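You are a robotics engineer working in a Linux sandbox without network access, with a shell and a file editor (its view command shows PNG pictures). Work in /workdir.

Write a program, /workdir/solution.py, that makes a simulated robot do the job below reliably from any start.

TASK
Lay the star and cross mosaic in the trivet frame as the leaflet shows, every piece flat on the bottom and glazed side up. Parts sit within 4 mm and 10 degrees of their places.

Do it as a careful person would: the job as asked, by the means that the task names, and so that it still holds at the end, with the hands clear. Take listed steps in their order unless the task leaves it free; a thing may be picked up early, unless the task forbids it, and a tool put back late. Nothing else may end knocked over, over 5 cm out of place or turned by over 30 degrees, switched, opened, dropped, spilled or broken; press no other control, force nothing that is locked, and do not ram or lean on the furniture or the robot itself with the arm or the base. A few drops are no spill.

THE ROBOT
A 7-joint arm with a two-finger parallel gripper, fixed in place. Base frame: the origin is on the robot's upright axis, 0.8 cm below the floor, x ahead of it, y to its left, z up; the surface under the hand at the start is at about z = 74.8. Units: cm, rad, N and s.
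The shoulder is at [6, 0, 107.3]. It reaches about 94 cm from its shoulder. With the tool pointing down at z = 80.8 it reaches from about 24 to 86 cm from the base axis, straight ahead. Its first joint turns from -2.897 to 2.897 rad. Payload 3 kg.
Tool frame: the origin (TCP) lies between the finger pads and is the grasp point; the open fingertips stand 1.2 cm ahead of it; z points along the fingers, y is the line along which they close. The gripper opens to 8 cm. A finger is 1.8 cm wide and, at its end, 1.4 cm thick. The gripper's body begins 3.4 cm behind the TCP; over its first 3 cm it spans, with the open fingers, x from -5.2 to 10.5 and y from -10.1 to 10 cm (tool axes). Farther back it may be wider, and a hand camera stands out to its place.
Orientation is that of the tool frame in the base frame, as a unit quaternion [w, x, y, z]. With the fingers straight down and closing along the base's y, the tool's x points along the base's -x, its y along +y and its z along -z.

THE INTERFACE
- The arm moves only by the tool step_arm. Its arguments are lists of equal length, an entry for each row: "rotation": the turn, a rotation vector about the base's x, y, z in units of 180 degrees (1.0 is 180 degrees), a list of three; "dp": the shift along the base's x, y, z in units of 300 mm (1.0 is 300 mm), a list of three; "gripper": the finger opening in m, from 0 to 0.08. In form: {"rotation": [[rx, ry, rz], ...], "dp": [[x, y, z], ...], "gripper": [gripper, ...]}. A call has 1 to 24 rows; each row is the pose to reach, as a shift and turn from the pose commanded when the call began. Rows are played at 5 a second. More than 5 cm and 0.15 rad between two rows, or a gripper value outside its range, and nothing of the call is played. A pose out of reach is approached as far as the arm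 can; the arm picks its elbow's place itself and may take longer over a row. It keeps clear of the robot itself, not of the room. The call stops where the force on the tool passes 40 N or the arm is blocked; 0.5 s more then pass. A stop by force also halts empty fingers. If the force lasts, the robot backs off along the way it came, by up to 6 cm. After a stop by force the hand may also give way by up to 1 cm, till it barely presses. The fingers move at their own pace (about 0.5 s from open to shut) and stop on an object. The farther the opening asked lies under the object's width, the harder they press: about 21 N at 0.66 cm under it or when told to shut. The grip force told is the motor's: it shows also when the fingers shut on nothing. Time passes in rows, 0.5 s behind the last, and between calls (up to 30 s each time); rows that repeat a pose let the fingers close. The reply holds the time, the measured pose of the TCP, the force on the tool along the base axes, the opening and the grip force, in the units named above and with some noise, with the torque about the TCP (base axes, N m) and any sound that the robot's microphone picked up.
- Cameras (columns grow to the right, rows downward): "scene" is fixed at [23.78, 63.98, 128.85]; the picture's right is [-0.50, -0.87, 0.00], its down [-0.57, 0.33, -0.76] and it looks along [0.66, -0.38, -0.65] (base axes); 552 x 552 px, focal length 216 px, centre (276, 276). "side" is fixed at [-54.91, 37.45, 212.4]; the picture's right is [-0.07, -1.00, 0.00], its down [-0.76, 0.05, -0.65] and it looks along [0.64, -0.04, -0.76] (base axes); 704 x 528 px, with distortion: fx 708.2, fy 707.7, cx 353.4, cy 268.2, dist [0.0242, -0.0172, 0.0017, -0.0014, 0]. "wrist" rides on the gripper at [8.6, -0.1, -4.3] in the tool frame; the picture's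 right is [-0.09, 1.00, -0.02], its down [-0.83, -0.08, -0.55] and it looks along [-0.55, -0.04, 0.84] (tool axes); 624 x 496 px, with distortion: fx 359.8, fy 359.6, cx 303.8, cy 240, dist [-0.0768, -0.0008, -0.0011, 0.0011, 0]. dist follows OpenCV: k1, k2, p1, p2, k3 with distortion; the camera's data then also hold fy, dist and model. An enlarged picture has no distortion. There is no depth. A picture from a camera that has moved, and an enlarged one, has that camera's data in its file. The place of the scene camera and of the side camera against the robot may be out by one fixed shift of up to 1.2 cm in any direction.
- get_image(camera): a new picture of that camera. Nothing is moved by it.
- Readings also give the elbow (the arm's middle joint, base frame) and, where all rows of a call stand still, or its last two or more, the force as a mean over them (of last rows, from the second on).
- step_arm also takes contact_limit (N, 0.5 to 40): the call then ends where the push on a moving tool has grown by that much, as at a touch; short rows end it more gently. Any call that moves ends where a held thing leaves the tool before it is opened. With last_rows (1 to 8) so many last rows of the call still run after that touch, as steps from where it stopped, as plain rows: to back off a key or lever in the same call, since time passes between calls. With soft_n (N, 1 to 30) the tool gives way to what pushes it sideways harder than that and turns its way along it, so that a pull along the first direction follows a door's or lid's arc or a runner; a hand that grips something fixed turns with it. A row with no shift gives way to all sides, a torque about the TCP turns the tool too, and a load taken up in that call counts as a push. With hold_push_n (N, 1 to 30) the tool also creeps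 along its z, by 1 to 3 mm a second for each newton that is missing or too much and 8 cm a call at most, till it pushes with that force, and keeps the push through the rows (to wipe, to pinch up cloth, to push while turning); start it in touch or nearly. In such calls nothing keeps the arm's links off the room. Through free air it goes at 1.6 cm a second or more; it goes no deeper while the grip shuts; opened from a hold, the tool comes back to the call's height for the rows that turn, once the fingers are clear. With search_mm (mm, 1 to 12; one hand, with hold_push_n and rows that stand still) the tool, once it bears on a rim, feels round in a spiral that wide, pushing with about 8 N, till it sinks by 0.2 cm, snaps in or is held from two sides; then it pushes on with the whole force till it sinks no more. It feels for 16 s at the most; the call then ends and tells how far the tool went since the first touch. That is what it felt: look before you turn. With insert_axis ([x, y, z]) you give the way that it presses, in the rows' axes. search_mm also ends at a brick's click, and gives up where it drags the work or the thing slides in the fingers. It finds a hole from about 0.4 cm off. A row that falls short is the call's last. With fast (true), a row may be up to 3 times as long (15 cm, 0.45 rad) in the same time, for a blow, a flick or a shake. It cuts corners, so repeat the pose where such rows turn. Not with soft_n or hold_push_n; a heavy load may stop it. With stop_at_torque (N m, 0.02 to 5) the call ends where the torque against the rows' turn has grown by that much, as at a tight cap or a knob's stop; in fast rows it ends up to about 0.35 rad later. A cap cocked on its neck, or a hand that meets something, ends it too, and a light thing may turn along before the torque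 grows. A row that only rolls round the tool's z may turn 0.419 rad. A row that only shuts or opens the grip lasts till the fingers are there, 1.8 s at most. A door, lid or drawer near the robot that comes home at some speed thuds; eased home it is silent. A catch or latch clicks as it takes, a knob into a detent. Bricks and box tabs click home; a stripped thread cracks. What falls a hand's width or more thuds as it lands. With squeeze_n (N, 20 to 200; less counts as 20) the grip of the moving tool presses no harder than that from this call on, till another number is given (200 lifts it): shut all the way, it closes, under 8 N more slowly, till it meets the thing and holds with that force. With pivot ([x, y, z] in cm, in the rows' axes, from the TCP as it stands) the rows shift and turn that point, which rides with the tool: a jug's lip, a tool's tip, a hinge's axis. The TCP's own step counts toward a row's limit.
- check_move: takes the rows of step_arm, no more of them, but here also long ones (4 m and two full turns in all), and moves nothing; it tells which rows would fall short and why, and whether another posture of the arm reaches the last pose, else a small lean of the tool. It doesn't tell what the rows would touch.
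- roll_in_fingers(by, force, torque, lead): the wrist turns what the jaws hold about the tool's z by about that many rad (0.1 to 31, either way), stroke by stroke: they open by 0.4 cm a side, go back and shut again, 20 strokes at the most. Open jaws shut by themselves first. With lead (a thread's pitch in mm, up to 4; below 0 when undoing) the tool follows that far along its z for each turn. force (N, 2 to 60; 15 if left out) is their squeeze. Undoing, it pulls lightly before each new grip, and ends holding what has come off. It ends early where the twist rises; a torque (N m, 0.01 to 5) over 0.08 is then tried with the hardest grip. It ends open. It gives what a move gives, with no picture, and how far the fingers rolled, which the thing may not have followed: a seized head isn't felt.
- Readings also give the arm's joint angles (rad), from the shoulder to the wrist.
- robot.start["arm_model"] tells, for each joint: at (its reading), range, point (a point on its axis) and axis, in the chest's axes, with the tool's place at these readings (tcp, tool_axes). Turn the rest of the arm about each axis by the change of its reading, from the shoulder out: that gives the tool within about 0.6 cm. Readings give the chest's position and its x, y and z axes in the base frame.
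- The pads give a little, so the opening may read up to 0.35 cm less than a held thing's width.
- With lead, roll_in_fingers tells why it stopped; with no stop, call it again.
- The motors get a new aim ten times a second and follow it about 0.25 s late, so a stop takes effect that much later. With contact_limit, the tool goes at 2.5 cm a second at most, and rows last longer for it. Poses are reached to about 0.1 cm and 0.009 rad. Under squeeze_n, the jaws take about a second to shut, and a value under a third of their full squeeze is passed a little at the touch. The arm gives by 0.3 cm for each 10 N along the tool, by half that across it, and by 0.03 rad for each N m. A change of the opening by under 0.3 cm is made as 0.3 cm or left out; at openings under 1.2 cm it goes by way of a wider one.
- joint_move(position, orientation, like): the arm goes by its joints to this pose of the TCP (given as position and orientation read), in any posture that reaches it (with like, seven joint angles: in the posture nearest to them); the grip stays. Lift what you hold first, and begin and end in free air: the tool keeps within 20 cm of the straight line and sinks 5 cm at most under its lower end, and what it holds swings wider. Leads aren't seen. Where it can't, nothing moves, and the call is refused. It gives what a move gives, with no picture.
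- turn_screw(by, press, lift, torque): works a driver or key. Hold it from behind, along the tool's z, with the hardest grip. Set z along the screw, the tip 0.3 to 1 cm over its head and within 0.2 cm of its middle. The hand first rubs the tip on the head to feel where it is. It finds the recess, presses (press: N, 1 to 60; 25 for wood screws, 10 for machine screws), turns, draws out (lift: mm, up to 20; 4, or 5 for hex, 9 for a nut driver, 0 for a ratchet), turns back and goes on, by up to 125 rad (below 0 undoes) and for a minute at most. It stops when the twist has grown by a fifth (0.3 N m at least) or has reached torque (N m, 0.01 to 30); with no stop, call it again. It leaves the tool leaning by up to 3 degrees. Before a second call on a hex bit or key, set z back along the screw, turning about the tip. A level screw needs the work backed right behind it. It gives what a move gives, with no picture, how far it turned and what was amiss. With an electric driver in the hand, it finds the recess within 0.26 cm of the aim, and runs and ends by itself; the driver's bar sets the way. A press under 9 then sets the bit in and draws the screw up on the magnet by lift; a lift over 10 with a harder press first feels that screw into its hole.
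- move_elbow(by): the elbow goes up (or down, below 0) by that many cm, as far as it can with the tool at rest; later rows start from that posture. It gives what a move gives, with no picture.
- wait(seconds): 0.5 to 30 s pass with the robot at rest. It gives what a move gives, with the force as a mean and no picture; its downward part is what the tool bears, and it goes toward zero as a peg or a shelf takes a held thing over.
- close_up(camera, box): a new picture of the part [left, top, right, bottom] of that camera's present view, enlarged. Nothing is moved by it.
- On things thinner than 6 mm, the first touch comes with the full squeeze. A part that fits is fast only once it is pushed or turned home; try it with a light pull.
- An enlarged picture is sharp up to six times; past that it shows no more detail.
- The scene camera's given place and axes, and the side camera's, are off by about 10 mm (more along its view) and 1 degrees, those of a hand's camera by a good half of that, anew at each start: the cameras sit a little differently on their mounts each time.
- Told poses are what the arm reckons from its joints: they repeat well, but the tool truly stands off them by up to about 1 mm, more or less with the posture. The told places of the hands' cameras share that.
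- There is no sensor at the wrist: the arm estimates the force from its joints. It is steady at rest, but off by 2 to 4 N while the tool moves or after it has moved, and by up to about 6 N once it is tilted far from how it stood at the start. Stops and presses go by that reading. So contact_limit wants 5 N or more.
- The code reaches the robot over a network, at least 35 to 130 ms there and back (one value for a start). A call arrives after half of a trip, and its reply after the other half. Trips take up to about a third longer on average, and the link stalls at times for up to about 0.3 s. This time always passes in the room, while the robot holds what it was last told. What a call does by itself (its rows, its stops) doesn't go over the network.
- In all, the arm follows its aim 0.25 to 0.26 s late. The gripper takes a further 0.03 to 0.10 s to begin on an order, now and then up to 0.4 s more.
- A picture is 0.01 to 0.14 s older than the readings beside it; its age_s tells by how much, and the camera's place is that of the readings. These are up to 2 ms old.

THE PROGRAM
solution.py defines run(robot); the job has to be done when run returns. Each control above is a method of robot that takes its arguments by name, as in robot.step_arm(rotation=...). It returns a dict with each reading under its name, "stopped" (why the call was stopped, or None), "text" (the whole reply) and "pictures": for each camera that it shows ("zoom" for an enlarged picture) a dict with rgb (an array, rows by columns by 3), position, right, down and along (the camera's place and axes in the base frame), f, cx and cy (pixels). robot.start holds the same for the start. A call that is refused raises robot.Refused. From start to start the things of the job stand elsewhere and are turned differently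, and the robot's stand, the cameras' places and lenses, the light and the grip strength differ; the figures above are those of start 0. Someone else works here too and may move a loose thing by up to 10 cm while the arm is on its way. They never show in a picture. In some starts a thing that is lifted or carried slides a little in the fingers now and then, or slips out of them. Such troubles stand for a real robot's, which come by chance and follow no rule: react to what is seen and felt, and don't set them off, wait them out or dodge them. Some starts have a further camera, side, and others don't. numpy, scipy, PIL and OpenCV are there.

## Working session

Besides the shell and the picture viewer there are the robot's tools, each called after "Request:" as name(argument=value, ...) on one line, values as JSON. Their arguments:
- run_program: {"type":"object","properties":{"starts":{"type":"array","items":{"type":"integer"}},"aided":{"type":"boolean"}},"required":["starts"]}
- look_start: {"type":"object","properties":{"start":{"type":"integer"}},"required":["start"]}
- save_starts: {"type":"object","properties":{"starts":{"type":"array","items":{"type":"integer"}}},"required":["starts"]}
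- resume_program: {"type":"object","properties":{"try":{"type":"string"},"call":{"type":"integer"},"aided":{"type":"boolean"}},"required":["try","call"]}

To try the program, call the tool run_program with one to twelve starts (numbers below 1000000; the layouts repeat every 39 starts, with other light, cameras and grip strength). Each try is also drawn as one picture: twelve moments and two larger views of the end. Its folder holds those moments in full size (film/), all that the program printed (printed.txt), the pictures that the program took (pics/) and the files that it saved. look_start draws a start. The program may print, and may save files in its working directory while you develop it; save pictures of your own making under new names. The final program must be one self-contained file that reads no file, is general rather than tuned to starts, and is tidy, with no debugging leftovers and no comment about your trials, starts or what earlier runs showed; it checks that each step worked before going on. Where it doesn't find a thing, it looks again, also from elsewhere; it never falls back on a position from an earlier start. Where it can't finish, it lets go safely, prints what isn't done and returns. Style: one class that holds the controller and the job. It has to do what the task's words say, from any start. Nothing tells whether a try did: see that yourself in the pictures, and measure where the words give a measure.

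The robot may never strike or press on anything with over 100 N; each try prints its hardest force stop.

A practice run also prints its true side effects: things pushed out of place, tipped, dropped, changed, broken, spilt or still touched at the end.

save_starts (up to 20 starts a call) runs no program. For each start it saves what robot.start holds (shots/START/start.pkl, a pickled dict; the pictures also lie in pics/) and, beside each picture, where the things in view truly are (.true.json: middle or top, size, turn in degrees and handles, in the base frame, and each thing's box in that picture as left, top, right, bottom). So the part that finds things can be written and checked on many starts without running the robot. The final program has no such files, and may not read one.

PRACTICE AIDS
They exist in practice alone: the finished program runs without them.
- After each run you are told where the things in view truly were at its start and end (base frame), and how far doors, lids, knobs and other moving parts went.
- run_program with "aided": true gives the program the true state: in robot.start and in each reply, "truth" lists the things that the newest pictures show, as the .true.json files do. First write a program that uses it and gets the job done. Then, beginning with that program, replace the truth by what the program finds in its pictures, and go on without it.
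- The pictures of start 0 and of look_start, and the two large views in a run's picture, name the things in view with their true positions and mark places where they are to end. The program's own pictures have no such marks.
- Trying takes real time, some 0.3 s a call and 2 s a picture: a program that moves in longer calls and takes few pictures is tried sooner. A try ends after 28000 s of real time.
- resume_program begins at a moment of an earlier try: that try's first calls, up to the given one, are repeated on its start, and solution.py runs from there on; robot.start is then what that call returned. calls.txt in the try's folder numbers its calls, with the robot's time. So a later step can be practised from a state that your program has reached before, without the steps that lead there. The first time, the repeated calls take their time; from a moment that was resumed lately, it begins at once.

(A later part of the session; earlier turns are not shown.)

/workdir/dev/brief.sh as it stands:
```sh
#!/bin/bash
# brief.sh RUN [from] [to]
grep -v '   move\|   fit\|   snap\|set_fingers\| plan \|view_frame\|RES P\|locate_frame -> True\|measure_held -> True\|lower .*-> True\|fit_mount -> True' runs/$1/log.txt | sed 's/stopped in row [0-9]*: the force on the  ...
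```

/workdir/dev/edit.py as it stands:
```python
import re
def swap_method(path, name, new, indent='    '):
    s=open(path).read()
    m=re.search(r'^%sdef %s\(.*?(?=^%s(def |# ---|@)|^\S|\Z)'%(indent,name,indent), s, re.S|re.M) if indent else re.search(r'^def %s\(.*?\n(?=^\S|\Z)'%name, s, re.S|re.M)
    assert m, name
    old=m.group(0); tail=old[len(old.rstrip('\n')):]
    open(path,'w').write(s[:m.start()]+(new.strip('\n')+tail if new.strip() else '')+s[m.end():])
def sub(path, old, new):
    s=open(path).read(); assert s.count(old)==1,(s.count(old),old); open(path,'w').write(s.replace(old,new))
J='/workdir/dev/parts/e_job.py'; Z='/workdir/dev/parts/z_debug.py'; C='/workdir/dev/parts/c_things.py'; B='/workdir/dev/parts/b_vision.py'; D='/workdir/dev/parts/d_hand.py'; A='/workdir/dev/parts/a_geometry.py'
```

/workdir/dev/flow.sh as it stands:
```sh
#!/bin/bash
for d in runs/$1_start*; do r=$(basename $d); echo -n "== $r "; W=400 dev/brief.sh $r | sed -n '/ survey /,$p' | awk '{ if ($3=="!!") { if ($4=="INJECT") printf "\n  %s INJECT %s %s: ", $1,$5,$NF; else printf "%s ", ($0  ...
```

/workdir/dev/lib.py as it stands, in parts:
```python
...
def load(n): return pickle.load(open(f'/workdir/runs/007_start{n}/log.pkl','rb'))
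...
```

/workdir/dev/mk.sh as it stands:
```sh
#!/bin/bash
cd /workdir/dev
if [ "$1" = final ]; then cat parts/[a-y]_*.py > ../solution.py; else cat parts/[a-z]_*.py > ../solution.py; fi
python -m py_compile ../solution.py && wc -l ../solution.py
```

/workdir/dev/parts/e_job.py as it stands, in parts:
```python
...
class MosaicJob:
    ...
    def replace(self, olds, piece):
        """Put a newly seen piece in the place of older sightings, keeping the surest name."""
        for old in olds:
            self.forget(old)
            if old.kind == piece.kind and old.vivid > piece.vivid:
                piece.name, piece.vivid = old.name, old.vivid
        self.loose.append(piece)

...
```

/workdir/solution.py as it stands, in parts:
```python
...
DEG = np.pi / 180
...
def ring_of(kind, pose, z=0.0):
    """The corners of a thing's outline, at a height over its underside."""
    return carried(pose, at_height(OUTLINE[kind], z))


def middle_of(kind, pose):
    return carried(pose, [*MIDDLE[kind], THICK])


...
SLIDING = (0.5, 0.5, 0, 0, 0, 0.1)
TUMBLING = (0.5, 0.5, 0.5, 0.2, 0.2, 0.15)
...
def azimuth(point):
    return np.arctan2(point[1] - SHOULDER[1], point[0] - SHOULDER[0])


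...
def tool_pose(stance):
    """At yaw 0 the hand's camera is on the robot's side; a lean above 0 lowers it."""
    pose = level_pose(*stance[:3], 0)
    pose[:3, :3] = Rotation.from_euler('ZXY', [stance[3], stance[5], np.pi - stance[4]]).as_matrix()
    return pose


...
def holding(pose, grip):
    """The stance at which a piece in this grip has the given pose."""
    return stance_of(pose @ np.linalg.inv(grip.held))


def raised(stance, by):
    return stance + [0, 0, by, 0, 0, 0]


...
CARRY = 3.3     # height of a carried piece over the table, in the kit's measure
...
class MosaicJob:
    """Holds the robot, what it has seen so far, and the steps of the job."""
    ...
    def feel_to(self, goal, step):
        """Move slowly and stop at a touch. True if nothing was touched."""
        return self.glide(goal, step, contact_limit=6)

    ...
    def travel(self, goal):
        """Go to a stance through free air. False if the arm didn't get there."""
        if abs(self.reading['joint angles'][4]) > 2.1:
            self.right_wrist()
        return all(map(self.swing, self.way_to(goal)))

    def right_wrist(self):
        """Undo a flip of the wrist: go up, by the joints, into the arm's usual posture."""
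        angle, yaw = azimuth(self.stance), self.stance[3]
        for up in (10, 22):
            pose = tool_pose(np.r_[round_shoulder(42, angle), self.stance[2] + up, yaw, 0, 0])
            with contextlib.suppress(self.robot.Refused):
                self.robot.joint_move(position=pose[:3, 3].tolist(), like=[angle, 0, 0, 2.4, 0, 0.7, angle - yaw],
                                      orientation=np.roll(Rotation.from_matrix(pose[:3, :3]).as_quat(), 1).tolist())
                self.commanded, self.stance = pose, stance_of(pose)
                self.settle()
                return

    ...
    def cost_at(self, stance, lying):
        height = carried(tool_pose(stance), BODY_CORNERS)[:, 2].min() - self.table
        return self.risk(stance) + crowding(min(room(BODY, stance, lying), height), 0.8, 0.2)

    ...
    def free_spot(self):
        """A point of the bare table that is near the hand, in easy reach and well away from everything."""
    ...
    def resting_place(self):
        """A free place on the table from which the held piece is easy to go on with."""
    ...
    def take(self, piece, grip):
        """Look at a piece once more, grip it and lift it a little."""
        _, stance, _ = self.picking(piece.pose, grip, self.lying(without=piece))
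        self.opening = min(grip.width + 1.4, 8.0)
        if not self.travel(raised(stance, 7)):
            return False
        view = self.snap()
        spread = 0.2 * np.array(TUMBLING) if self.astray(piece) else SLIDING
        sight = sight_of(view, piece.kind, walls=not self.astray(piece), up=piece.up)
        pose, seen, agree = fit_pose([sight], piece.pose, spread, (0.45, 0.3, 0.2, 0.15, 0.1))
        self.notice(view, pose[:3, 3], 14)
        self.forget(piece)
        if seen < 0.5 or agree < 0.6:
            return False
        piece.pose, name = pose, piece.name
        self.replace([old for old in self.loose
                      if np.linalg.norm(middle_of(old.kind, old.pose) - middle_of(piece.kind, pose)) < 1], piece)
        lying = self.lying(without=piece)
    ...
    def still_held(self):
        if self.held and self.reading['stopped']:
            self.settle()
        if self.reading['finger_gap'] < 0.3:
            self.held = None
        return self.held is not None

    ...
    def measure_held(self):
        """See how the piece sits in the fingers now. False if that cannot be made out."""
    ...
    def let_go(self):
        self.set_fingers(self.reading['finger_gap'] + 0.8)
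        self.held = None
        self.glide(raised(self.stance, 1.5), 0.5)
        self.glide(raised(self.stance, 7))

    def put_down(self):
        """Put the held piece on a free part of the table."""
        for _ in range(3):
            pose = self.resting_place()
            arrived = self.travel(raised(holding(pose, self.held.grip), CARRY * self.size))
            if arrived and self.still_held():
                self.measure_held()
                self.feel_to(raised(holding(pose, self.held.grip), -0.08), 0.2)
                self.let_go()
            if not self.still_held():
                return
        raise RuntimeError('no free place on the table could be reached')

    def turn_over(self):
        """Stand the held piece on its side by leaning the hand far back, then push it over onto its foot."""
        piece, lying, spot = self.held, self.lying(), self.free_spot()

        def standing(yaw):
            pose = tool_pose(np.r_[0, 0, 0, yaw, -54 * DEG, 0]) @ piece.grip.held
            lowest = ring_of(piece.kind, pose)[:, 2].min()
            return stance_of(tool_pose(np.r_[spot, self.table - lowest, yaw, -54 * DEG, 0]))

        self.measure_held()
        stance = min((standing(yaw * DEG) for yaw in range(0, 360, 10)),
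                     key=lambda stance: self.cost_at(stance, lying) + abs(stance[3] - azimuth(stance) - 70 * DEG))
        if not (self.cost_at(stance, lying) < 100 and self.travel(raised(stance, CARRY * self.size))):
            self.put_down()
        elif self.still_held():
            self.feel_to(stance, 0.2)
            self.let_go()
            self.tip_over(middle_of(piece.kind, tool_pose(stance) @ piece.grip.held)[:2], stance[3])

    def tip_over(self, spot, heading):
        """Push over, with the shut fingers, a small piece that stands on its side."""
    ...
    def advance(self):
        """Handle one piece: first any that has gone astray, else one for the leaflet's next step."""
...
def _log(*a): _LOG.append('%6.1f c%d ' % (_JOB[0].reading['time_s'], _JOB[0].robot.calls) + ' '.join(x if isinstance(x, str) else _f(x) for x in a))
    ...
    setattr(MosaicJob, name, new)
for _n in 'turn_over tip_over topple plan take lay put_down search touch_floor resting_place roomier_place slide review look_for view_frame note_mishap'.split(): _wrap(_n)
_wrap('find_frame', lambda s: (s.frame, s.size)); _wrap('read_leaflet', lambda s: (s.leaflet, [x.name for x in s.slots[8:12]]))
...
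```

```bash
cd /workdir && dev/flow.sh 029 | cut -c1-600; for r in 2 6; do W=230 dev/brief.sh 029_start$r | sed -n '/ survey /,$p' | head -42 | grep -v 'resting_pl\|look_for' | cut -c1-190; done;  W=330 dev/brief.sh 029_start10 | sed -n '/ survey /,$p' | head -12
```

```text
== 029_start10 survey13 take-F look_for take-F stop stop stop stop look_for stop stop take-F stop stop stop stop look_for . slide stop stop take-F stop stop stop stop look_for . stop stop take-F stop stop stop stop look_for stop stop take-F stop stop stop stop look_for stop stop take-F stop stop stop stop look_for stop stop take-F stop stop stop stop look_for stop stop take-F stop stop stop stop look_for stop stop take-F stop stop stop stop look_for stop stop take-F stop stop stop stop look_for stop stop take-F stop stop stop stop look_for stop stop take-F stop stop stop stop locate_frame look
== 029_start2 survey13 take stop put_down turn_over look_for take tip_over turn_over look_for take measure_held stop put_down turn_over look_for take tip_over turn_over look_for . . slide . SHOVE look_for take-F look_for SHOVE look_for take stop put_down look_for . . . . . . . . . . review 
== 029_start6 survey13 take put_down look_for take-F look_for . . . . take stop lay take stop lay . slide . . . SLIPOUT take-F locate_frame look_for . . . review 
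  70.7 c51 survey -> None 13 blblcococococrededededyeye [0.80, 0.82, 0.90, 1.31] 1084
  93.9 c63 take <edge P(25.42 77.67 73.39 y-179.5 t0.6) foot> <P(-1.59 0.00 2.43 y90.0 t20.0) 1.57 7.44> -> True
 104.3 c70 !! STOP S(19.22 69.45 74.92 y35.0 l16.5 r-0.0) at S(19.22 69.44 75.23 y35.0 l16.3 r0.0) TOUCH [-0.40, 1.10, 1.40] []
 107.9 c73 put_down -> None
 107.9 c73 turn_over -> None
 124.8 c84 notice_tumbled [view19, view20] edge [19.22 69.44 74.48] -> None [<edge P(45.84 27.55 73.28 y-169.3) glaze>, <edge P(69.52 39.04 73.28 y146.1) glaze>, <edge P(2.65 61.72 73.28 y-1
 138.1 c93 take <corner P(7.15 73.04 73.32 y-45.5 t1.2) foot> <P(-1.59 0.44 2.43 y-0.0 t20.0) 0.69 9.44> -> True
 163.6 c107 tip_over [10.09 70.63] 3.67 -> None
 163.6 c107 turn_over -> None
 169.4 c113 notice_tumbled [view23, view24] corner [ 9.22 70.13 74.48] -> None [<corner P(48.56 66.37 73.28 y133.6) glaze>, <corner P(51.99 58.98 73.28 y-3.9) glaze>, <corner P(33.58 36.83 7
 187.2 c123 take <corner P(10.36 69.63 73.35 y121.0 t1.6) foot> <P(-1.59 -0.44 2.43 y90.0 t20.0) 0.69 9.44> -> True
 191.9 c129 measure_held -> False P(-0.96 -0.44 2.69 y89.9 t31.6) 0.77 [0.7]
 196.3 c130 !! STOP S(8.82 69.29 74.99 y9.9 l31.6 r0.1) at S(8.84 69.27 75.17 y9.8 l31.6 r0.1) TOUCH [0.10, 0.50, 2.30] []
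 199.9 c133 put_down -> None
 199.9 c133 turn_over -> None
 206.7 c139 notice_tumbled [view28, view29] corner [ 8.84 69.27 74.48] -> None [<corner P(48.56 66.37 73.28 y133.6) glaze>, <corner P(51.99 58.98 73.28 y-3.9) glaze>, <corner P(33.58 36.83 7
 217.8 c147 take <corner P(11.49 69.23 73.32 y97.3 t1.4) foot> <P(-1.59 -0.44 2.43 y90.0 t20.0) 0.69 9.44> -> True
 251.5 c165 tip_over [10.57 69.76] 3.67 -> None
 251.5 c165 turn_over -> None
 257.2 c171 notice_tumbled [view32, view33] corner [ 9.7  69.26 74.48] -> None [<corner P(48.56 66.37 73.28 y133.6) glaze>, <corner P(51.99 58.98 73.28 y-3.9) glaze>, <corner P(33.58 36.83 7
 270.4 c179 take <corner P(33.48 36.80 73.28 y124.0) glaze> <P(1.91 -0.44 1.82 y180.0) 0.69 0.00> -> True
 287.8 c195 lay <corner P(6.40 -6.40 0.80 y90.0)> P(6.40 -6.40 0.80 y90.0) -> True
 304.4 c207 take <corner P(9.76 70.00 73.28 y-149.4) glaze> <P(1.91 -0.44 1.82 y180.0) 0.69 0.00> -> True
 324.1 c224 lay <corner P(6.40 6.40 0.80 y180.0)> P(6.40 6.40 0.80 y180.0) -> True
 335.0 c233 slide <corner P(6.40 6.40 0.80 y180.0)> P(48.93 54.83 74.00 y142.4) P(49.14 54.78 74.00 y142.6) -> True
 349.3 c244 take <corner P(48.53 66.39 73.28 y134.0) glaze> <P(-1.91 -0.44 1.82 y90.0) 0.69 5.00> -> True
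 367.9 c261 lay <corner P(-6.40 6.40 0.80 y-90.0)> P(-6.40 6.40 0.80 y-90.0) -> True
 369.0 c264 roomier_place <corner P(51.99 58.98 73.28 y-3.9) glaze> -> P(51.52 59.15 73.28 y-3.9)
 381.5 c270 slide <corner P(51.99 58.98 73.28 y-3.9) glaze> P(51.99 58.98 73.28 y-3.9) P(51.52 59.15 73.28 y-3.9) -> True
 394.3 c281 notice_tumbled [view54, view55] corner [52.52 60.02 74.48] -> None [<corner P(51.50 59.05 73.28 y-4.4) glaze>]
 399.7 c285 take <corner P(51.41 59.14 73.28 y-4.6) glaze> <P(-2.32 0.44 0.74 y-0.0 t28.0) 0.69 12.93> -> False
 406.0 c292 notice_tumbled [view57, view58] corner [52.42 60.   74.48] -> None [<corner P(51.49 59.16 73.28 y-4.7) glaze>]
 406.0 c292 roomier_place <corner P(51.49 59.16 73.28 y-4.7) glaze> -> P(51.02 59.34 73.28 y-4.7)
 420.6 c299 slide <corner P(51.49 59.16 73.28 y-4.7) glaze> P(51.49 59.16 73.28 y-4.7) P(51.02 59.34 73.28 y-4.7) -> True
  78.6 c54 survey -> None 13 blblcococococrededededyeye [0.95, 1.04, 0.74, 0.61] 1273
 100.5 c65 take <corner P(43.48 58.61 74.60 y26.3 t0.5) foot> <P(1.92 -0.45 1.84 y180.0) 0.71 0.00> -> True
 112.0 c73 put_down -> None
 128.1 c84 notice_tumbled [view19, view20] corner [38.97 63.49 75.75] -> None [<corner P(39.03 43.00 74.55 y-58.1) glaze>, <corner P(70.62 32.23 74.55 y60.4) glaze>, <corner P(71.42 8.33 74.
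 135.6 c89 take <edge P(47.62 50.30 74.55 y-65.7) foot> <P(1.92 -0.00 1.84 y-90.0) 1.61 0.00> -> False
 153.9 c101 notice_tumbled [view22, view23] edge [48.58 50.74 75.75] -> None [<edge P(67.16 4.30 74.55 y-149.7) glaze>, <edge P(49.11 15.00 74.55 y146.2) glaze>, <edge P(47.60 50.35 74.55 y-
 168.8 c110 take <corner P(70.50 32.32 74.55 y59.8) glaze> <P(1.92 0.45 1.84 y-90.0) 0.71 0.00> -> True
 188.3 c127 lay <corner P(6.40 6.40 0.80 y180.0)> P(6.40 6.40 0.80 y180.0) -> True
 201.8 c138 take <corner P(71.38 8.38 74.55 y76.7) glaze> <P(1.92 -0.45 1.84 y180.0) 0.71 0.00> -> True
 220.1 c154 lay <corner P(-6.40 6.40 0.80 y-90.0)> P(-6.40 6.40 0.80 y-90.0) -> True
 235.7 c165 take <corner P(37.00 63.05 74.55 y-0.3) glaze> <P(1.92 0.45 1.84 y-90.0) 0.71 0.00> -> True
 257.9 c183 lay <corner P(6.40 -6.40 0.80 y90.0)> P(6.40 -6.40 0.80 y90.0) -> True
 270.8 c194 take <corner P(39.01 42.99 74.55 y-57.6) glaze> <P(1.92 -0.45 1.84 y180.0) 0.71 0.00> -> True
 294.7 c212 lay <corner P(-6.40 -6.40 0.80 y0.0)> P(-6.40 -6.40 0.80 y0.0) -> True
 314.3 c225 take <edge P(67.13 4.32 74.55 y-149.6) glaze> <P(1.92 -0.00 1.84 y-90.0) 1.61 0.00> -> True
 330.5 c237 !! STOP S(46.37 25.24 77.13 y58.5 l-0.4 r0.0) at S(46.40 25.21 77.19 y58.6 l-0.3 r-0.3) TOUCH [-2.40, -0.20, -1.20] []
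 336.6 c243 lay <edge P(0.00 6.40 0.80 y180.0)> P(0.00 6.40 0.80 y180.0) -> True
 349.9 c254 take <edge P(47.61 50.37 74.55 y-65.5) glaze> <P(1.92 -0.00 1.84 y-90.0) 1.61 0.00> -> True
 364.0 c265 !! STOP S(44.99 30.94 77.09 y-31.4 l-0.2 r0.0) at S(45.02 30.94 77.18 y-31.6 l-0.2 r-0.1) TOUCH [-0.10, 0.10, 0.00] []
 370.1 c271 lay <edge P(6.40 -0.00 0.80 y90.0)> P(6.40 -0.00 0.80 y90.0) -> True
 388.0 c283 take <edge P(49.08 15.07 74.55 y146.4) glaze> <P(0.00 -1.52 1.84 y180.0) 2.83 0.50> -> True
 407.1 c299 lay <edge P(-6.40 0.00 0.80 y-90.0)> P(-6.40 0.00 0.80 y-90.0) -> True
 421.1 c308 slide <edge P(-6.40 0.00 0.80 y-90.0)> P(53.74 25.26 75.33 y58.0) P(53.82 25.50 75.33 y58.4) -> True
 434.2 c319 take <edge P(32.80 36.02 74.55 y-178.1) glaze> <P(0.00 1.52 1.84 y-0.0) 2.83 0.50> -> True
 452.1 c335 lay <edge P(0.00 -6.40 0.80 y0.0)> P(0.00 -6.40 0.80 y0.0) -> True
 466.5 c346 take <blue star P(79.34 9.00 74.55 y19.8) glaze> <P(0.00 -0.00 1.64 y-157.5) 5.22 0.00> -> True
 485.4 c363 lay <blue star P(-3.20 -3.20 0.80 y0.0)> P(-3.20 -3.20 0.80 y-135.0) -> True
 498.0 c374 take <blue star P(58.63 19.80 74.55 y5.1) glaze> <P(0.00 -0.00 1.64 y-157.5) 5.22 0.00> -> True
 514.8 c390 lay <blue star P(3.20 3.20 0.80 y0.0)> P(3.20 3.20 0.80 y-135.0) -> True
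 535.2 c403 !! STOP S(15.34 38.76 79.36 y257.2 l0.0 r-0.0) at S(15.37 38.76 78.61 y256.9 l-0.2 r-0.0) stopped in row 5: the held thing left the tool; the commanded pose is now the measured o
 536.3 c404 take <yellow star P(15.34 38.76 74.55 y9.7) glaze> <P(0.00 0.00 1.64 y67.5) 5.22 0.00> -> False
 548.9 c413 locate_frame -> False P(48.62 28.72 74.56 y148.4)
 548.9 c413 notice_tumbled [view87, view88] star [15.34 38.76 75.75] -> None [<yellow star P(40.71 52.30 74.55 y4.3) glaze>, <yellow star P(15.37 38.90 74.55 y8.9) glaze>]
 567.9 c423 take <yellow star P(15.33 38.91 74.55 y9.1) glaze> <P(0.00 0.00 1.64 y67.5) 5.22 0.00> -> True
 591.6 c441 lay <yellow star P(-3.20 3.20 0.80 y0.0)> P(-3.20 3.20 0.80 y0.0) -> True
 606.7 c452 take <yellow star P(40.77 52.30 74.55 y4.4) glaze> <P(0.00 -0.00 1.64 y-157.5) 5.22 0.00> -> True
 623.7 c468 lay <yellow star P(3.20 -3.20 0.80 y0.0)> P(3.20 -3.20 0.80 y-135.0) -> True
 637.3 c479 take <cross P(75.36 26.19 74.55 y44.5) glaze> <P(0.00 0.00 1.64 y-135.0) 4.06 0.00> -> True
  72.3 c51 survey -> None 13 blblcococococrededededyeye [0.64, 0.90, 0.94, 0.36] 1759
  90.3 c59 take <corner P(42.93 11.10 74.33 y118.2) foot> <P(-1.60 0.45 2.47 y-0.0 t20.0) 0.71 9.44> -> False
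 107.3 c71 notice_tumbled [view17, view18] corner [41.63 11.49 75.53] -> None [<corner P(32.47 69.75 74.33 y24.3) glaze>, <corner P(53.11 2.88 74.33 y105.5) glaze>, <corner P(40.58 21.13 74.33 y-164.2) glaze>, <corner P(42.91 10.92 74.33 y117.1) glaze>]
 107.3 c71 look_for corner [41.63 11.49 75.49] -> None
 114.2 c77 take <edge P(25.03 44.93 74.33 y151.6) foot> <P(-1.60 0.00 2.47 y90.0 t20.0) 1.61 7.44> -> False
 118.5 c80 !! STOP S(31.19 52.06 91.30 y61.6 l-36.0 r0.0) at S(26.41 45.83 85.99 y61.5 l1.5 r0.2) None [0.60, 1.10, 1.40] ['row 4 (row 4: joint 1, 2 at its end (1 is at the shoulder); short by 1.7 cm and 0.105 rad)']
 120.3 c82 !! STOP S(31.19 52.06 91.30 y61.6 l-36.0 r0.0) at S(26.40 45.84 85.99 y61.5 l1.5 r0.0) None [0.90, 0.80, 1.30] ['row 1 (row 1: joint 1 at its end (1 is at the shoulder); short by 1.6 cm and 0.105 rad)']
 120.3 c82 note_mishap S(31.19 52.06 91.30 y61.6 l-36.0 r0.0) -> None
 122.3 c85 !! STOP S(26.07 53.47 87.40 y91.5 l-36.0 r0.0) at S(26.43 45.77 86.00 y61.5 l1.5 r0.2) None [1.00, 0.30, 0.20] ['row 1 (row 1: joint 1 at its end (1 is at the shoulder); short by 1.0 cm and 0.105 rad)']
 124.0 c87 !! STOP S(26.07 53.47 87.40 y91.5 l-36.0 r0.0) at S(26.44 45.76 85.99 y61.5 l1.5 r0.0) None [0.40, 0.40, 0.60] ['row 1 (row 1: joint 1 at its end (1 is at the shoulder); short by 1.0 cm and 0.105 rad)']
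 124.0 c87 note_mishap S(26.07 53.47 87.40 y91.5 l-36.0 r0.0) -> None
 125.1 c89 notice_tumbled [view20, view21] edge [24.52 44.   75.53] -> None [<edge P(62.85 14.37 74.33 y37.8) glaze>, <edge P(47.19 17.86 74.33 y-150.8) glaze>, <edge P(25.01 45.02 74.33 y151.7) glaze>, <edge P(18.01 50.54 74.33 y133.1) glaze>]
```

```bash
cd /workdir && grep -n 'move\|STOP' runs/029_start10/log.txt | sed 's/ err.* j / j /' | cut -c1-170 | sed -n '14,62p'; python - <<'E'
import pickle,glob,re,numpy as np
s=pickle.load(open('/workdir/shots/0/start.pkl','rb')); print(s['arm_model'])
mx=[]
for f in sorted(glob.glob('/workdir/runs/02[89]*/log.txt')):
    J=np.array([[float(x) for x in m.replace(',',' ').split()] for m in re.findall(r' j \[([^\]]*)\]',open(f).read())])
    print(f[14:-8],J.min(0),J.max(0))
E
```

```text
41:  47.4 c28    move S(51.23 16.08 109.33 y19.6 l-30.0 r0.0) j [0.36, 0.11, -0.03, 1.82, 0.00, 1.72, -0.00]
43:  50.8 c31    move S(34.51 38.62 109.33 y53.6 l-30.0 r0.0) j [0.67, 0.12, 0.28, 1.82, -0.02, 1.72, 0.02]
45:  54.9 c34    move S(8.04 47.96 109.33 y87.6 l-30.0 r0.0) j [0.96, 0.14, 0.59, 1.82, -0.05, 1.73, 0.05]
47:  57.8 c37    move S(-2.43 63.44 109.33 y97.6 l-19.0 r0.0) j [1.30, 0.61, 0.60, 1.20, -0.28, 1.76, 0.16]
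49:  61.0 c40    move S(24.10 61.39 109.33 y73.6 l-19.0 r0.0) j [0.98, 0.57, 0.45, 1.22, -0.20, 1.74, 0.11]
51:  64.1 c43    move S(47.51 48.72 109.33 y49.6 l-19.0 r0.0) j [0.67, 0.55, 0.28, 1.21, -0.12, 1.73, 0.07]
53:  68.0 c46    move S(63.73 27.62 109.33 y25.6 l-19.0 r0.0) j [0.37, 0.54, 0.12, 1.21, -0.05, 1.73, 0.03]
55:  71.2 c49    move S(69.98 1.75 109.33 y1.6 l-19.0 r0.0) j [0.06, 0.54, -0.05, 1.21, 0.03, 1.73, -0.01]
58:  80.3 c52    move S(57.69 35.18 90.67 y1.6 l-36.0 r0.0) j [0.40, 0.78, 0.14, 1.31, 0.19, 1.61, 0.46]
64:  86.6 c55    move S(41.43 12.96 83.33 y-61.8 l20.0 r-0.0) j [2.01, 0.60, -1.28, 2.76, 0.70, 0.37, 1.16]
65:  86.6 c56    move_elbow [1.77, 0.25, -1.29, 2.79, -0.38, 0.30, 1.93]
66:  89.3 c57    move S(41.43 12.96 83.10 y-61.8 l20.0 r-0.0) j [1.75, 0.26, -1.27, 2.79, -0.37, 0.29, 1.92]
70:  91.9 c60    move S(41.43 12.96 83.33 y-61.8 l20.0 r-0.0) j [1.79, 0.27, -1.31, 2.79, -0.32, 0.29, 1.88]
71:  91.9 c61    move_elbow [1.70, 0.20, -1.25, 2.78, -0.50, 0.32, 2.01]
72:  95.3 c62    move S(44.69 1.48 91.30 y-61.8 l-36.0 r0.0) j [1.41, -0.77, -1.62, 2.52, -0.29, 1.01, 1.22]
73:  95.3 c63    move_elbow [1.50, -0.17, -1.66, 2.51, 0.38, 1.04, 0.68]
75: 101.1 c66    move S(44.18 11.59 89.27 y16.5 l-36.0 r0.0) j [2.28, -0.55, -1.96, 2.24, -0.42, 1.38, 0.38]
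76: 101.1 c67    move_elbow [2.56, -0.34, -2.26, 2.26, -0.22, 1.31, 0.20]
77: 105.1 c68    move S(43.72 20.86 87.40 y88.2 l-36.0 r0.0) j [2.67, -0.59, -1.95, 2.28, -0.96, 1.42, -0.19]
78: 105.1 c69    move_elbow [2.86, -0.41, -2.16, 2.30, -0.81, 1.28, -0.29]
85: 110.6 c72    move S(23.91 42.86 83.33 y61.6 l20.0 r-0.0) j [2.86, -0.84, -1.89, 2.53, -1.77, 0.67, 1.29]
86: 110.6 c73    move_elbow [2.86, -0.84, -1.89, 2.53, -1.77, 0.67, 1.28]
87: 112.3 c74    move S(23.91 42.86 83.10 y61.6 l20.0 r-0.0) j [2.86, -0.84, -1.90, 2.52, -1.77, 0.67, 1.29]
88: 112.3 c75    move_elbow [2.86, -0.84, -1.90, 2.52, -1.77, 0.67, 1.29]
92: 115.8 c78    move S(23.91 42.86 83.33 y61.6 l20.0 r-0.0) j [2.84, -0.88, -1.87, 2.53, -1.78, 0.71, 1.28]
93: 115.8 c79    move_elbow [2.86, -0.84, -1.89, 2.53, -1.77, 0.67, 1.28]
94: 118.5 c80 !! STOP S(31.19 52.06 91.30 y61.6 l-36.0 r0.0) at S(26.41 45.83 85.99 y61.5 l1.5 r0.2) None [0.60, 1.10, 1.40] ['row 4 (row 4: joint 1, 2 at its end (1 is a
95: 118.5 c81    move_elbow [2.86, -1.56, -1.59, 2.29, -1.60, 1.53, 0.93]
96: 120.3 c82 !! STOP S(31.19 52.06 91.30 y61.6 l-36.0 r0.0) at S(26.40 45.84 85.99 y61.5 l1.5 r0.0) None [0.90, 0.80, 1.30] ['row 1 (row 1: joint 1 at its end (1 is at t
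99: 122.3 c85 !! STOP S(26.07 53.47 87.40 y91.5 l-36.0 r0.0) at S(26.43 45.77 86.00 y61.5 l1.5 r0.2) None [1.00, 0.30, 0.20] ['row 1 (row 1: joint 1 at its end (1 is at t
100: 122.3 c86    move_elbow [2.85, -1.57, -1.59, 2.29, -1.60, 1.54, 0.93]
101: 124.0 c87 !! STOP S(26.07 53.47 87.40 y91.5 l-36.0 r0.0) at S(26.44 45.76 85.99 y61.5 l1.5 r0.0) None [0.40, 0.40, 0.60] ['row 1 (row 1: joint 1 at its end (1 is at 
109: 127.1 c90 !! STOP S(34.04 70.96 83.33 y24.3 l0.0 r0.0) at S(26.47 45.86 86.00 y61.5 l1.5 r0.0) None [2.00, -0.10, -0.20] ['row 1 (row 1: joint 1 at its end (1 is at 
110: 127.1 c91    move_elbow [2.86, -1.60, -1.58, 2.29, -1.62, 1.57, 0.93]
111: 128.8 c92 !! STOP S(34.04 70.96 83.33 y24.3 l0.0 r0.0) at S(26.67 45.93 85.96 y61.0 l1.4 r0.1) None [0.90, -0.10, 0.70] ['row 1 (row 1: joint 1 at its end (1 is at t
114: 130.2 c93 !! STOP S(34.28 55.71 88.81 y13.0 l-18.5 r0.1) at S(26.72 45.88 85.97 y60.7 l1.3 r0.4) None [0.40, 1.90, 1.30] ['row 1 (row 1: joint 1 at its end (1 is at 
115: 130.2 c94    move_elbow [2.85, -1.59, -1.58, 2.28, -1.61, 1.55, 0.94]
116: 131.9 c95 !! STOP S(34.28 55.71 88.81 y13.0 l-18.5 r0.1) at S(26.83 45.88 86.00 y60.2 l1.3 r0.4) None [0.80, 0.30, -1.10] ['row 1 (row 1: joint 1 at its end (1 is at
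119: 133.9 c98    move S(26.83 45.88 88.33 y60.2 l1.3 r0.4) j [2.85, -1.52, -1.55, 2.28, -1.53, 1.53, 0.94]
120: 133.9 c99    move_elbow [2.86, -1.34, -1.60, 2.28, -1.43, 1.38, 0.93]
121: 136.0 c100 !! STOP S(26.83 45.88 88.33 y12.2 l-18.6 r0.2) at S(26.96 45.84 88.26 y58.2 l0.7 r0.6) None [0.60, 0.60, -1.60] ['row 1 (row 1: joint 1 at its end (1 is a
122: 136.0 c101    move_elbow [2.85, -1.36, -1.60, 2.27, -1.43, 1.40, 0.96]
123: 137.7 c102 !! STOP S(26.83 45.88 88.33 y12.2 l-18.6 r0.2) at S(27.06 45.75 88.28 y57.2 l0.3 r0.3) None [0.20, -0.20, 1.70] ['row 1 (row 1: joint 1 at its end (1 is a
131: 141.9 c105    move S(32.96 32.96 85.80 y126.5 l0.2 r0.2) j [2.42, -1.44, -1.61, 2.52, -1.52, 1.44, -0.43]
132: 141.9 c106    move_elbow [2.51, -0.66, -1.75, 2.56, -1.04, 0.77, -0.60]
133: 146.4 c107    move S(38.85 20.17 83.33 y195.8 l0.0 r0.0) j [2.08, -0.83, -1.75, 2.65, -1.30, 0.85, -2.00]
134: 146.4 c108    move_elbow [2.68, -0.13, -2.21, 2.76, -0.35, 0.32, -2.61]
135: 149.3 c109    move S(38.85 20.17 83.18 y195.8 l0.0 r0.0) j [2.69, -0.14, -2.22, 2.76, -0.37, 0.32, -2.60]
138: 152.1 c112    move S(38.80 20.17 78.68 y196.0 l0.0 r0.0) j [2.87, -0.34, -2.50, 2.68, -0.85, 0.28, -2.24]
{'at': [0.13648, -0.25779, 0.03002, 2.48308, 0.00977, 0.91665, 0.1597], 'range': [[-2.86234, 2.86234], [-1.72788, 1.72788], [-2.86234, 2.86234], [0.10472, 3.03687], [-2.86234, 2.86234], [-0.57596, 3.12414], [-3.64774, 2.07694]], 'point': [[6.0, 0.0, 0.0], [6.0, 0.0, 0.0], [-1.98, -1.1, 30.56], [5.88, 0.23, 32.66], [40.91, 5.95, 15.83], [40.91, 5.95, 15.83], [49.59, 7.35, 5.12]], 'axis': [[0.0, 0.0, 1.0], [-0.136, 0.9907, 0.0], [-0.2526, -0.0347, 0.967], [-0.1647, 0.9863, -0.0077], [0.7833, 0.1261, -0.6088], [-0.1589, 0.9873, 0.0], [-0.0003, 0.0, -1.0]], 'slides': [False, False, False, False, False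, False, False], 'tcp': [49.59, 7.35, -4.88], 'tool_axes': [[-1.0, 0.0001, 0.0003], [0.0001, 1.0, 0.0], [-0.0003, 0.0, -1.0]]}
028_start49 [-0.26 -0.3  -0.77  1.1  -1.    0.07 -3.02] [1.34 1.13 0.98 2.89 1.   1.76 1.47]
028_start60 [-0.08 -0.32 -0.67  0.96 -1.03  0.14 -2.86] [1.4  1.07 0.6  2.64 1.05 1.78 1.38]
028_start61 [ 0.08 -0.3  -0.62  0.94 -0.95  0.09 -3.06] [1.46 1.26 0.76 2.71 0.77 1.73 1.49]
028_start62 [-0.38 -0.3  -0.52  1.04 -0.7   0.12 -3.2 ] [1.22 1.   0.64 2.83 0.7  1.75 1.43]
028_start63 [-0.3  -0.3  -0.53  0.89 -1.37  0.04 -2.58] [1.2  1.29 1.04 2.84 0.63 1.82 1.63]
028_start64 [-0.51 -0.29 -0.57  0.98 -1.28  0.09 -2.67] [1.23 1.02 0.64 2.79 0.94 1.83 1.78]
028_start65 [-0.36 -0.29 -0.49  0.89 -0.92  0.13 -2.98] [0.85 1.3  0.62 2.72 0.55 1.75 1.54]
028_start66 [-0.41 -0.29 -0.43  1.09 -0.9   0.04 -3.12] [0.89 1.12 0.64 2.87 0.48 1.77 1.54]
028_start67 [-0.4  -0.29 -0.56  1.01 -0.83  0.04 -3.51] [1.37 1.26 0.66 2.92 0.71 1.78 1.5 ]
028_start68 [ 0.39 -0.3  -0.63  0.99 -0.85  0.14 -2.92] [1.71 1.2  0.71 2.62 0.95 1.79 1.63]
029_start10 [ 0.06 -1.73 -2.64  1.2  -1.93  0.14 -2.79] [2.87 0.78 0.6  2.79 0.7  1.76 1.92]
029_start2 [ 0.3  -0.29 -0.75  0.94 -1.62  0.11 -2.42] [2.06 1.22 0.65 2.52 0.77 1.74 1.84]
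029_start6 [ 0.08 -0.3  -0.53  1.1  -0.97  0.12 -3.1 ] [1.31 1.03 0.66 2.76 0.71 1.74 1.67]
```

```bash
cd /workdir && sed -n '/ survey /,/ c171 /p' runs/029_start2/log.txt | grep 'measure_held\|snap\|fit \(corner\|edge\)\|l-5' | sed 's/ err.* j / j /' | cut -c1-170; python dev/show.py 029_start2 4 0.62 17d 21d 22d 23 25 26d 31d 32
```

```text
  79.4 c54    snap view15
  86.8 c59    snap view16
  86.8 c59    fit edge [ 0.3  -0.86  1.2   0.09  0.04 -0.05] [1.] [0.7]
  95.0 c65    snap view17
  95.0 c65 measure_held -> True P(-1.43 0.00 2.21 y90.0 t15.9) 0.92 [0.72]
  99.8 c69    snap view18
  99.8 c69 measure_held -> True P(-1.42 -0.00 2.21 y90.0 t16.5) 0.98 [0.95]
 112.2 c76    snap view19
 124.8 c84    snap view20
 130.7 c89    snap view21
 130.7 c89    fit corner [-0.31 -0.63  0.47  0.19 -0.11 -0.05] [1.] [0.65]
 139.1 c95    snap view22
 139.1 c95 measure_held -> True P(-1.36 0.44 2.70 y-0.0 t28.4) 0.80 [0.73]
 144.9 c98    move S(10.00 70.00 78.97 y210.0 l-54.0 r0.0) j [1.84, 0.85, -0.25, 1.69, -1.34, 0.69, -0.82]
 148.6 c99    move S(10.00 70.00 75.87 y210.0 l-54.0 r0.0) j [1.84, 0.92, -0.24, 1.65, -1.36, 0.69, -0.78]
 149.6 c100    move S(10.00 70.00 75.87 y210.0 l-54.0 r0.0) j [1.84, 0.93, -0.24, 1.64, -1.36, 0.69, -0.78]
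 150.9 c101    move S(10.00 70.00 77.37 y210.0 l-54.0 r0.0) j [1.84, 0.89, -0.24, 1.67, -1.35, 0.69, -0.80]
 152.1 c102    move S(10.00 70.00 84.37 y210.0 l-54.0 r0.0) j [1.83, 0.73, -0.22, 1.75, -1.32, 0.72, -0.90]
 166.5 c110    snap view23
 169.4 c113    snap view24
 169.4 c113    fit corner [ 0.61 -0.6   0.    0.    0.    0.18] [1. 1.] [0.74 0.73]
 169.4 c113    fit corner [-0.09  0.54  0.    0.    0.    0.24] [1. 1.] [0.12 0.18]
 169.4 c113    fit corner [-1.38  0.72  0.    0.    0.   -0.2 ] [1. 1.] [0.41 0.29]
 169.4 c113    fit corner [ 1.41  1.02  0.    0.    0.   -1.09] [1. 1.] [0.33 0.23]
 179.8 c119    snap view25
 179.8 c119    fit corner [-0.08 -0.63  0.75  0.22 -0.19 -0.01] [1.] [0.82]
 188.2 c125    snap view26
 188.2 c125 measure_held -> True P(-0.96 -0.44 2.69 y89.9 t31.6) 0.68 [0.58]
 191.9 c129    snap view27
 191.9 c129 measure_held -> False P(-0.96 -0.44 2.69 y89.9 t31.6) 0.77 [0.7]
 203.9 c136    snap view28
 206.7 c139    snap view29
 206.7 c139    fit corner [-1.09  0.2   0.    0.    0.   -0.16] [1. 1.] [0.79 0.82]
 206.7 c139    fit corner [1.38 2.72 0.   0.   0.   0.15] [1. 1.] [0.36 0.44]
 206.7 c139    fit corner [1.77 0.66 0.   0.   0.   0.01] [1. 1.] [0.3  0.29]
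 206.7 c139    fit corner [ 1.3   0.75  0.    0.    0.   -0.55] [1. 1.] [0.45 0.33]
 210.4 c143    snap view30
 210.4 c143    fit corner [-0.05 -0.44  0.47  0.19 -0.16  0.  ] [1.] [0.86]
 218.9 c149    snap view31
 218.9 c149 measure_held -> True P(-1.83 -0.45 2.88 y90.1 t22.6) 0.70 [0.54]
 224.3 c152    move S(9.18 61.92 79.47 y74.8 l-5.4 r0.6) j [1.27, 0.68, 0.25, 1.85, -0.20, 0.72, 0.33]
 229.8 c154    move S(9.18 61.92 79.47 y210.0 l-54.0 r0.0) j [1.58, 0.66, 0.10, 1.99, -1.62, 0.88, -0.64]
 231.3 c155    move S(10.00 70.00 79.47 y210.0 l-54.0 r0.0) j [1.55, 0.83, 0.12, 1.69, -1.54, 0.88, -0.82]
 235.1 c156    move S(10.00 70.00 76.37 y210.0 l-54.0 r0.0) j [1.56, 0.90, 0.10, 1.64, -1.57, 0.87, -0.78]
 236.2 c157    move S(10.00 70.00 76.37 y210.0 l-54.0 r0.0) j [1.56, 0.90, 0.10, 1.64, -1.57, 0.87, -0.78]
 237.6 c158    move S(10.00 70.00 77.87 y210.0 l-54.0 r0.0) j [1.55, 0.86, 0.11, 1.67, -1.56, 0.88, -0.80]
 238.7 c159    move S(10.00 70.00 84.87 y210.0 l-54.0 r0.0) j [1.53, 0.71, 0.14, 1.75, -1.50, 0.89, -0.89]
 254.5 c168    snap view32
 257.2 c171    snap view33
```

View /workdir/dev/m.png

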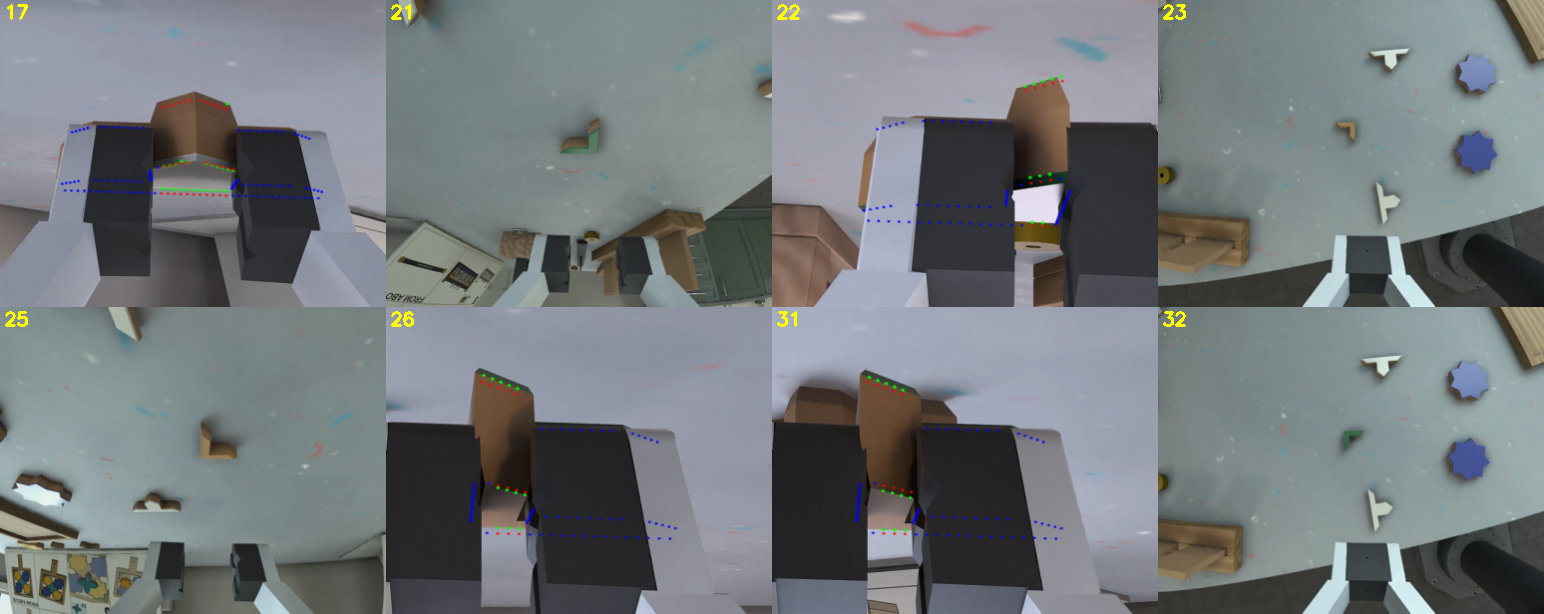

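```bash
cd /workdir && python - <<'E'
exec(open('dev/edit.py').read())
sub(J,'''        if abs(self.reading['joint angles'][4]) > 2.1:
            self.right_wrist()
''','''        joints = self.reading['joint angles']
        if abs(joints[2]) > 1.5 or abs(joints[4]) > 2.1:
            self.unwind()
''')
sub(J,'''    def right_wrist(self):
        """Undo a flip of the wrist: go up, by the joints, into the arm's usual posture."""''','''    def unwind(self):
        """Undo a flip of the shoulder or the wrist: go up, by the joints, into the arm's usual posture."""''')
swap_method(J,'astray','''
    def on_table(self, piece):
        return np.abs(ring_of(piece.kind, piece.pose)[:, 2] - self.table).max() < 0.3

    def astray(self, piece):
        return piece.up != 'glaze' or not self.on_table(piece)
''')
sub(J,'''        spread = 0.2 * np.array(TUMBLING) if self.astray(piece) else SLIDING
        sight = sight_of(view, piece.kind, walls=not self.astray(piece), up=piece.up)
''','''        spread = SLIDING if self.on_table(piece) else 0.2 * np.array(TUMBLING)
        sight = sight_of(view, piece.kind, walls=self.on_table(piece), up=piece.up)
''')
swap_method(J,'turn_over','''
    def turn_over(self):
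        """Stand the held piece on its side by leaning the hand far back, then push it over onto its foot."""
        piece, lying, spot, lean = self.held, self.lying(), self.free_spot(), -54 * DEG
        height = self.table - ring_of(piece.kind, tool_pose([0, 0, 0, 0, lean, 0]) @ piece.grip.held)[:, 2].min()
        stance = min((np.r_[spot, height, azimuth(spot) + turn * DEG, lean, 0] for turn in range(70, 150, 10)),
                     key=self.risk)
        if not (self.cost_at(stance, lying) < 100 and self.travel(raised(stance, CARRY * self.size))):
            self.put_down()
        elif self.still_held():
            self.feel_to(stance, 0.2)
            self.let_go()
            self.tip_over(middle_of(piece.kind, tool_pose(stance) @ piece.grip.held)[:2], stance[3])
''')
swap_method(J,'put_down','''
    def put_down(self):
        """Put the held piece on a free part of the table."""
        for _ in range(3):
            if not self.still_held():
                return
            pose = self.resting_place()
            if self.travel(raised(holding(pose, self.held.grip), CARRY * self.size)) and self.still_held():
                self.measure_held()
                self.feel_to(raised(holding(pose, self.held.grip), -0.08), 0.2)
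                self.let_go()
        if self.still_held():
            raise RuntimeError('no free place on the table could be reached')
''')
sub(Z,"'turn_over tip_over","'unwind turn_over tip_over")
E
cat > dev/inject_flip.py <<'E'


# ---- flip injection
class _Fake(str): pass
_so = sight_of
def sight_of(view, kind, covers=(), walls=True, up='glaze'): return _so(view, kind, covers, walls, 'glaze' if isinstance(up, _Fake) else up)
_all0 = MosaicJob.lay_all; _tip0 = MosaicJob.tip_over
def _all(self):
    kinds = ('corner', 'edge'); stand = int(1e4 * abs(self.frame[0, 3])) % 2
    for n, kind in enumerate(kinds):
        if n == stand: MosaicJob.tip_over = lambda *a: None
        for _ in range(3):
            if any(p.up != 'glaze' for p in self.loose): break
            min((p for p in self.loose if p.kind == kind), key=lambda p: np.linalg.norm(p.pose[:2, 3] - self.stance[:2])).up = _Fake('foot')
            self.advance()
        MosaicJob.tip_over = _tip0
        _log('!! INJECT', kind, str([p.up for p in self.loose if p.up != 'glaze']))
        for _ in range(5):
            if any(p.up != 'glaze' for p in self.loose): self.advance()
        print(kind, 'stood' if n == stand else 'flipped', [p.up for p in self.loose if p.kind == kind])
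    if FULL: _all0(self)
MosaicJob.lay_all = _all
E
dev/mk.sh; cat dev/inject_flip.py >> solution.py; echo "FULL = False" >> solution.py
```

```text
1709 ../solution.py
```

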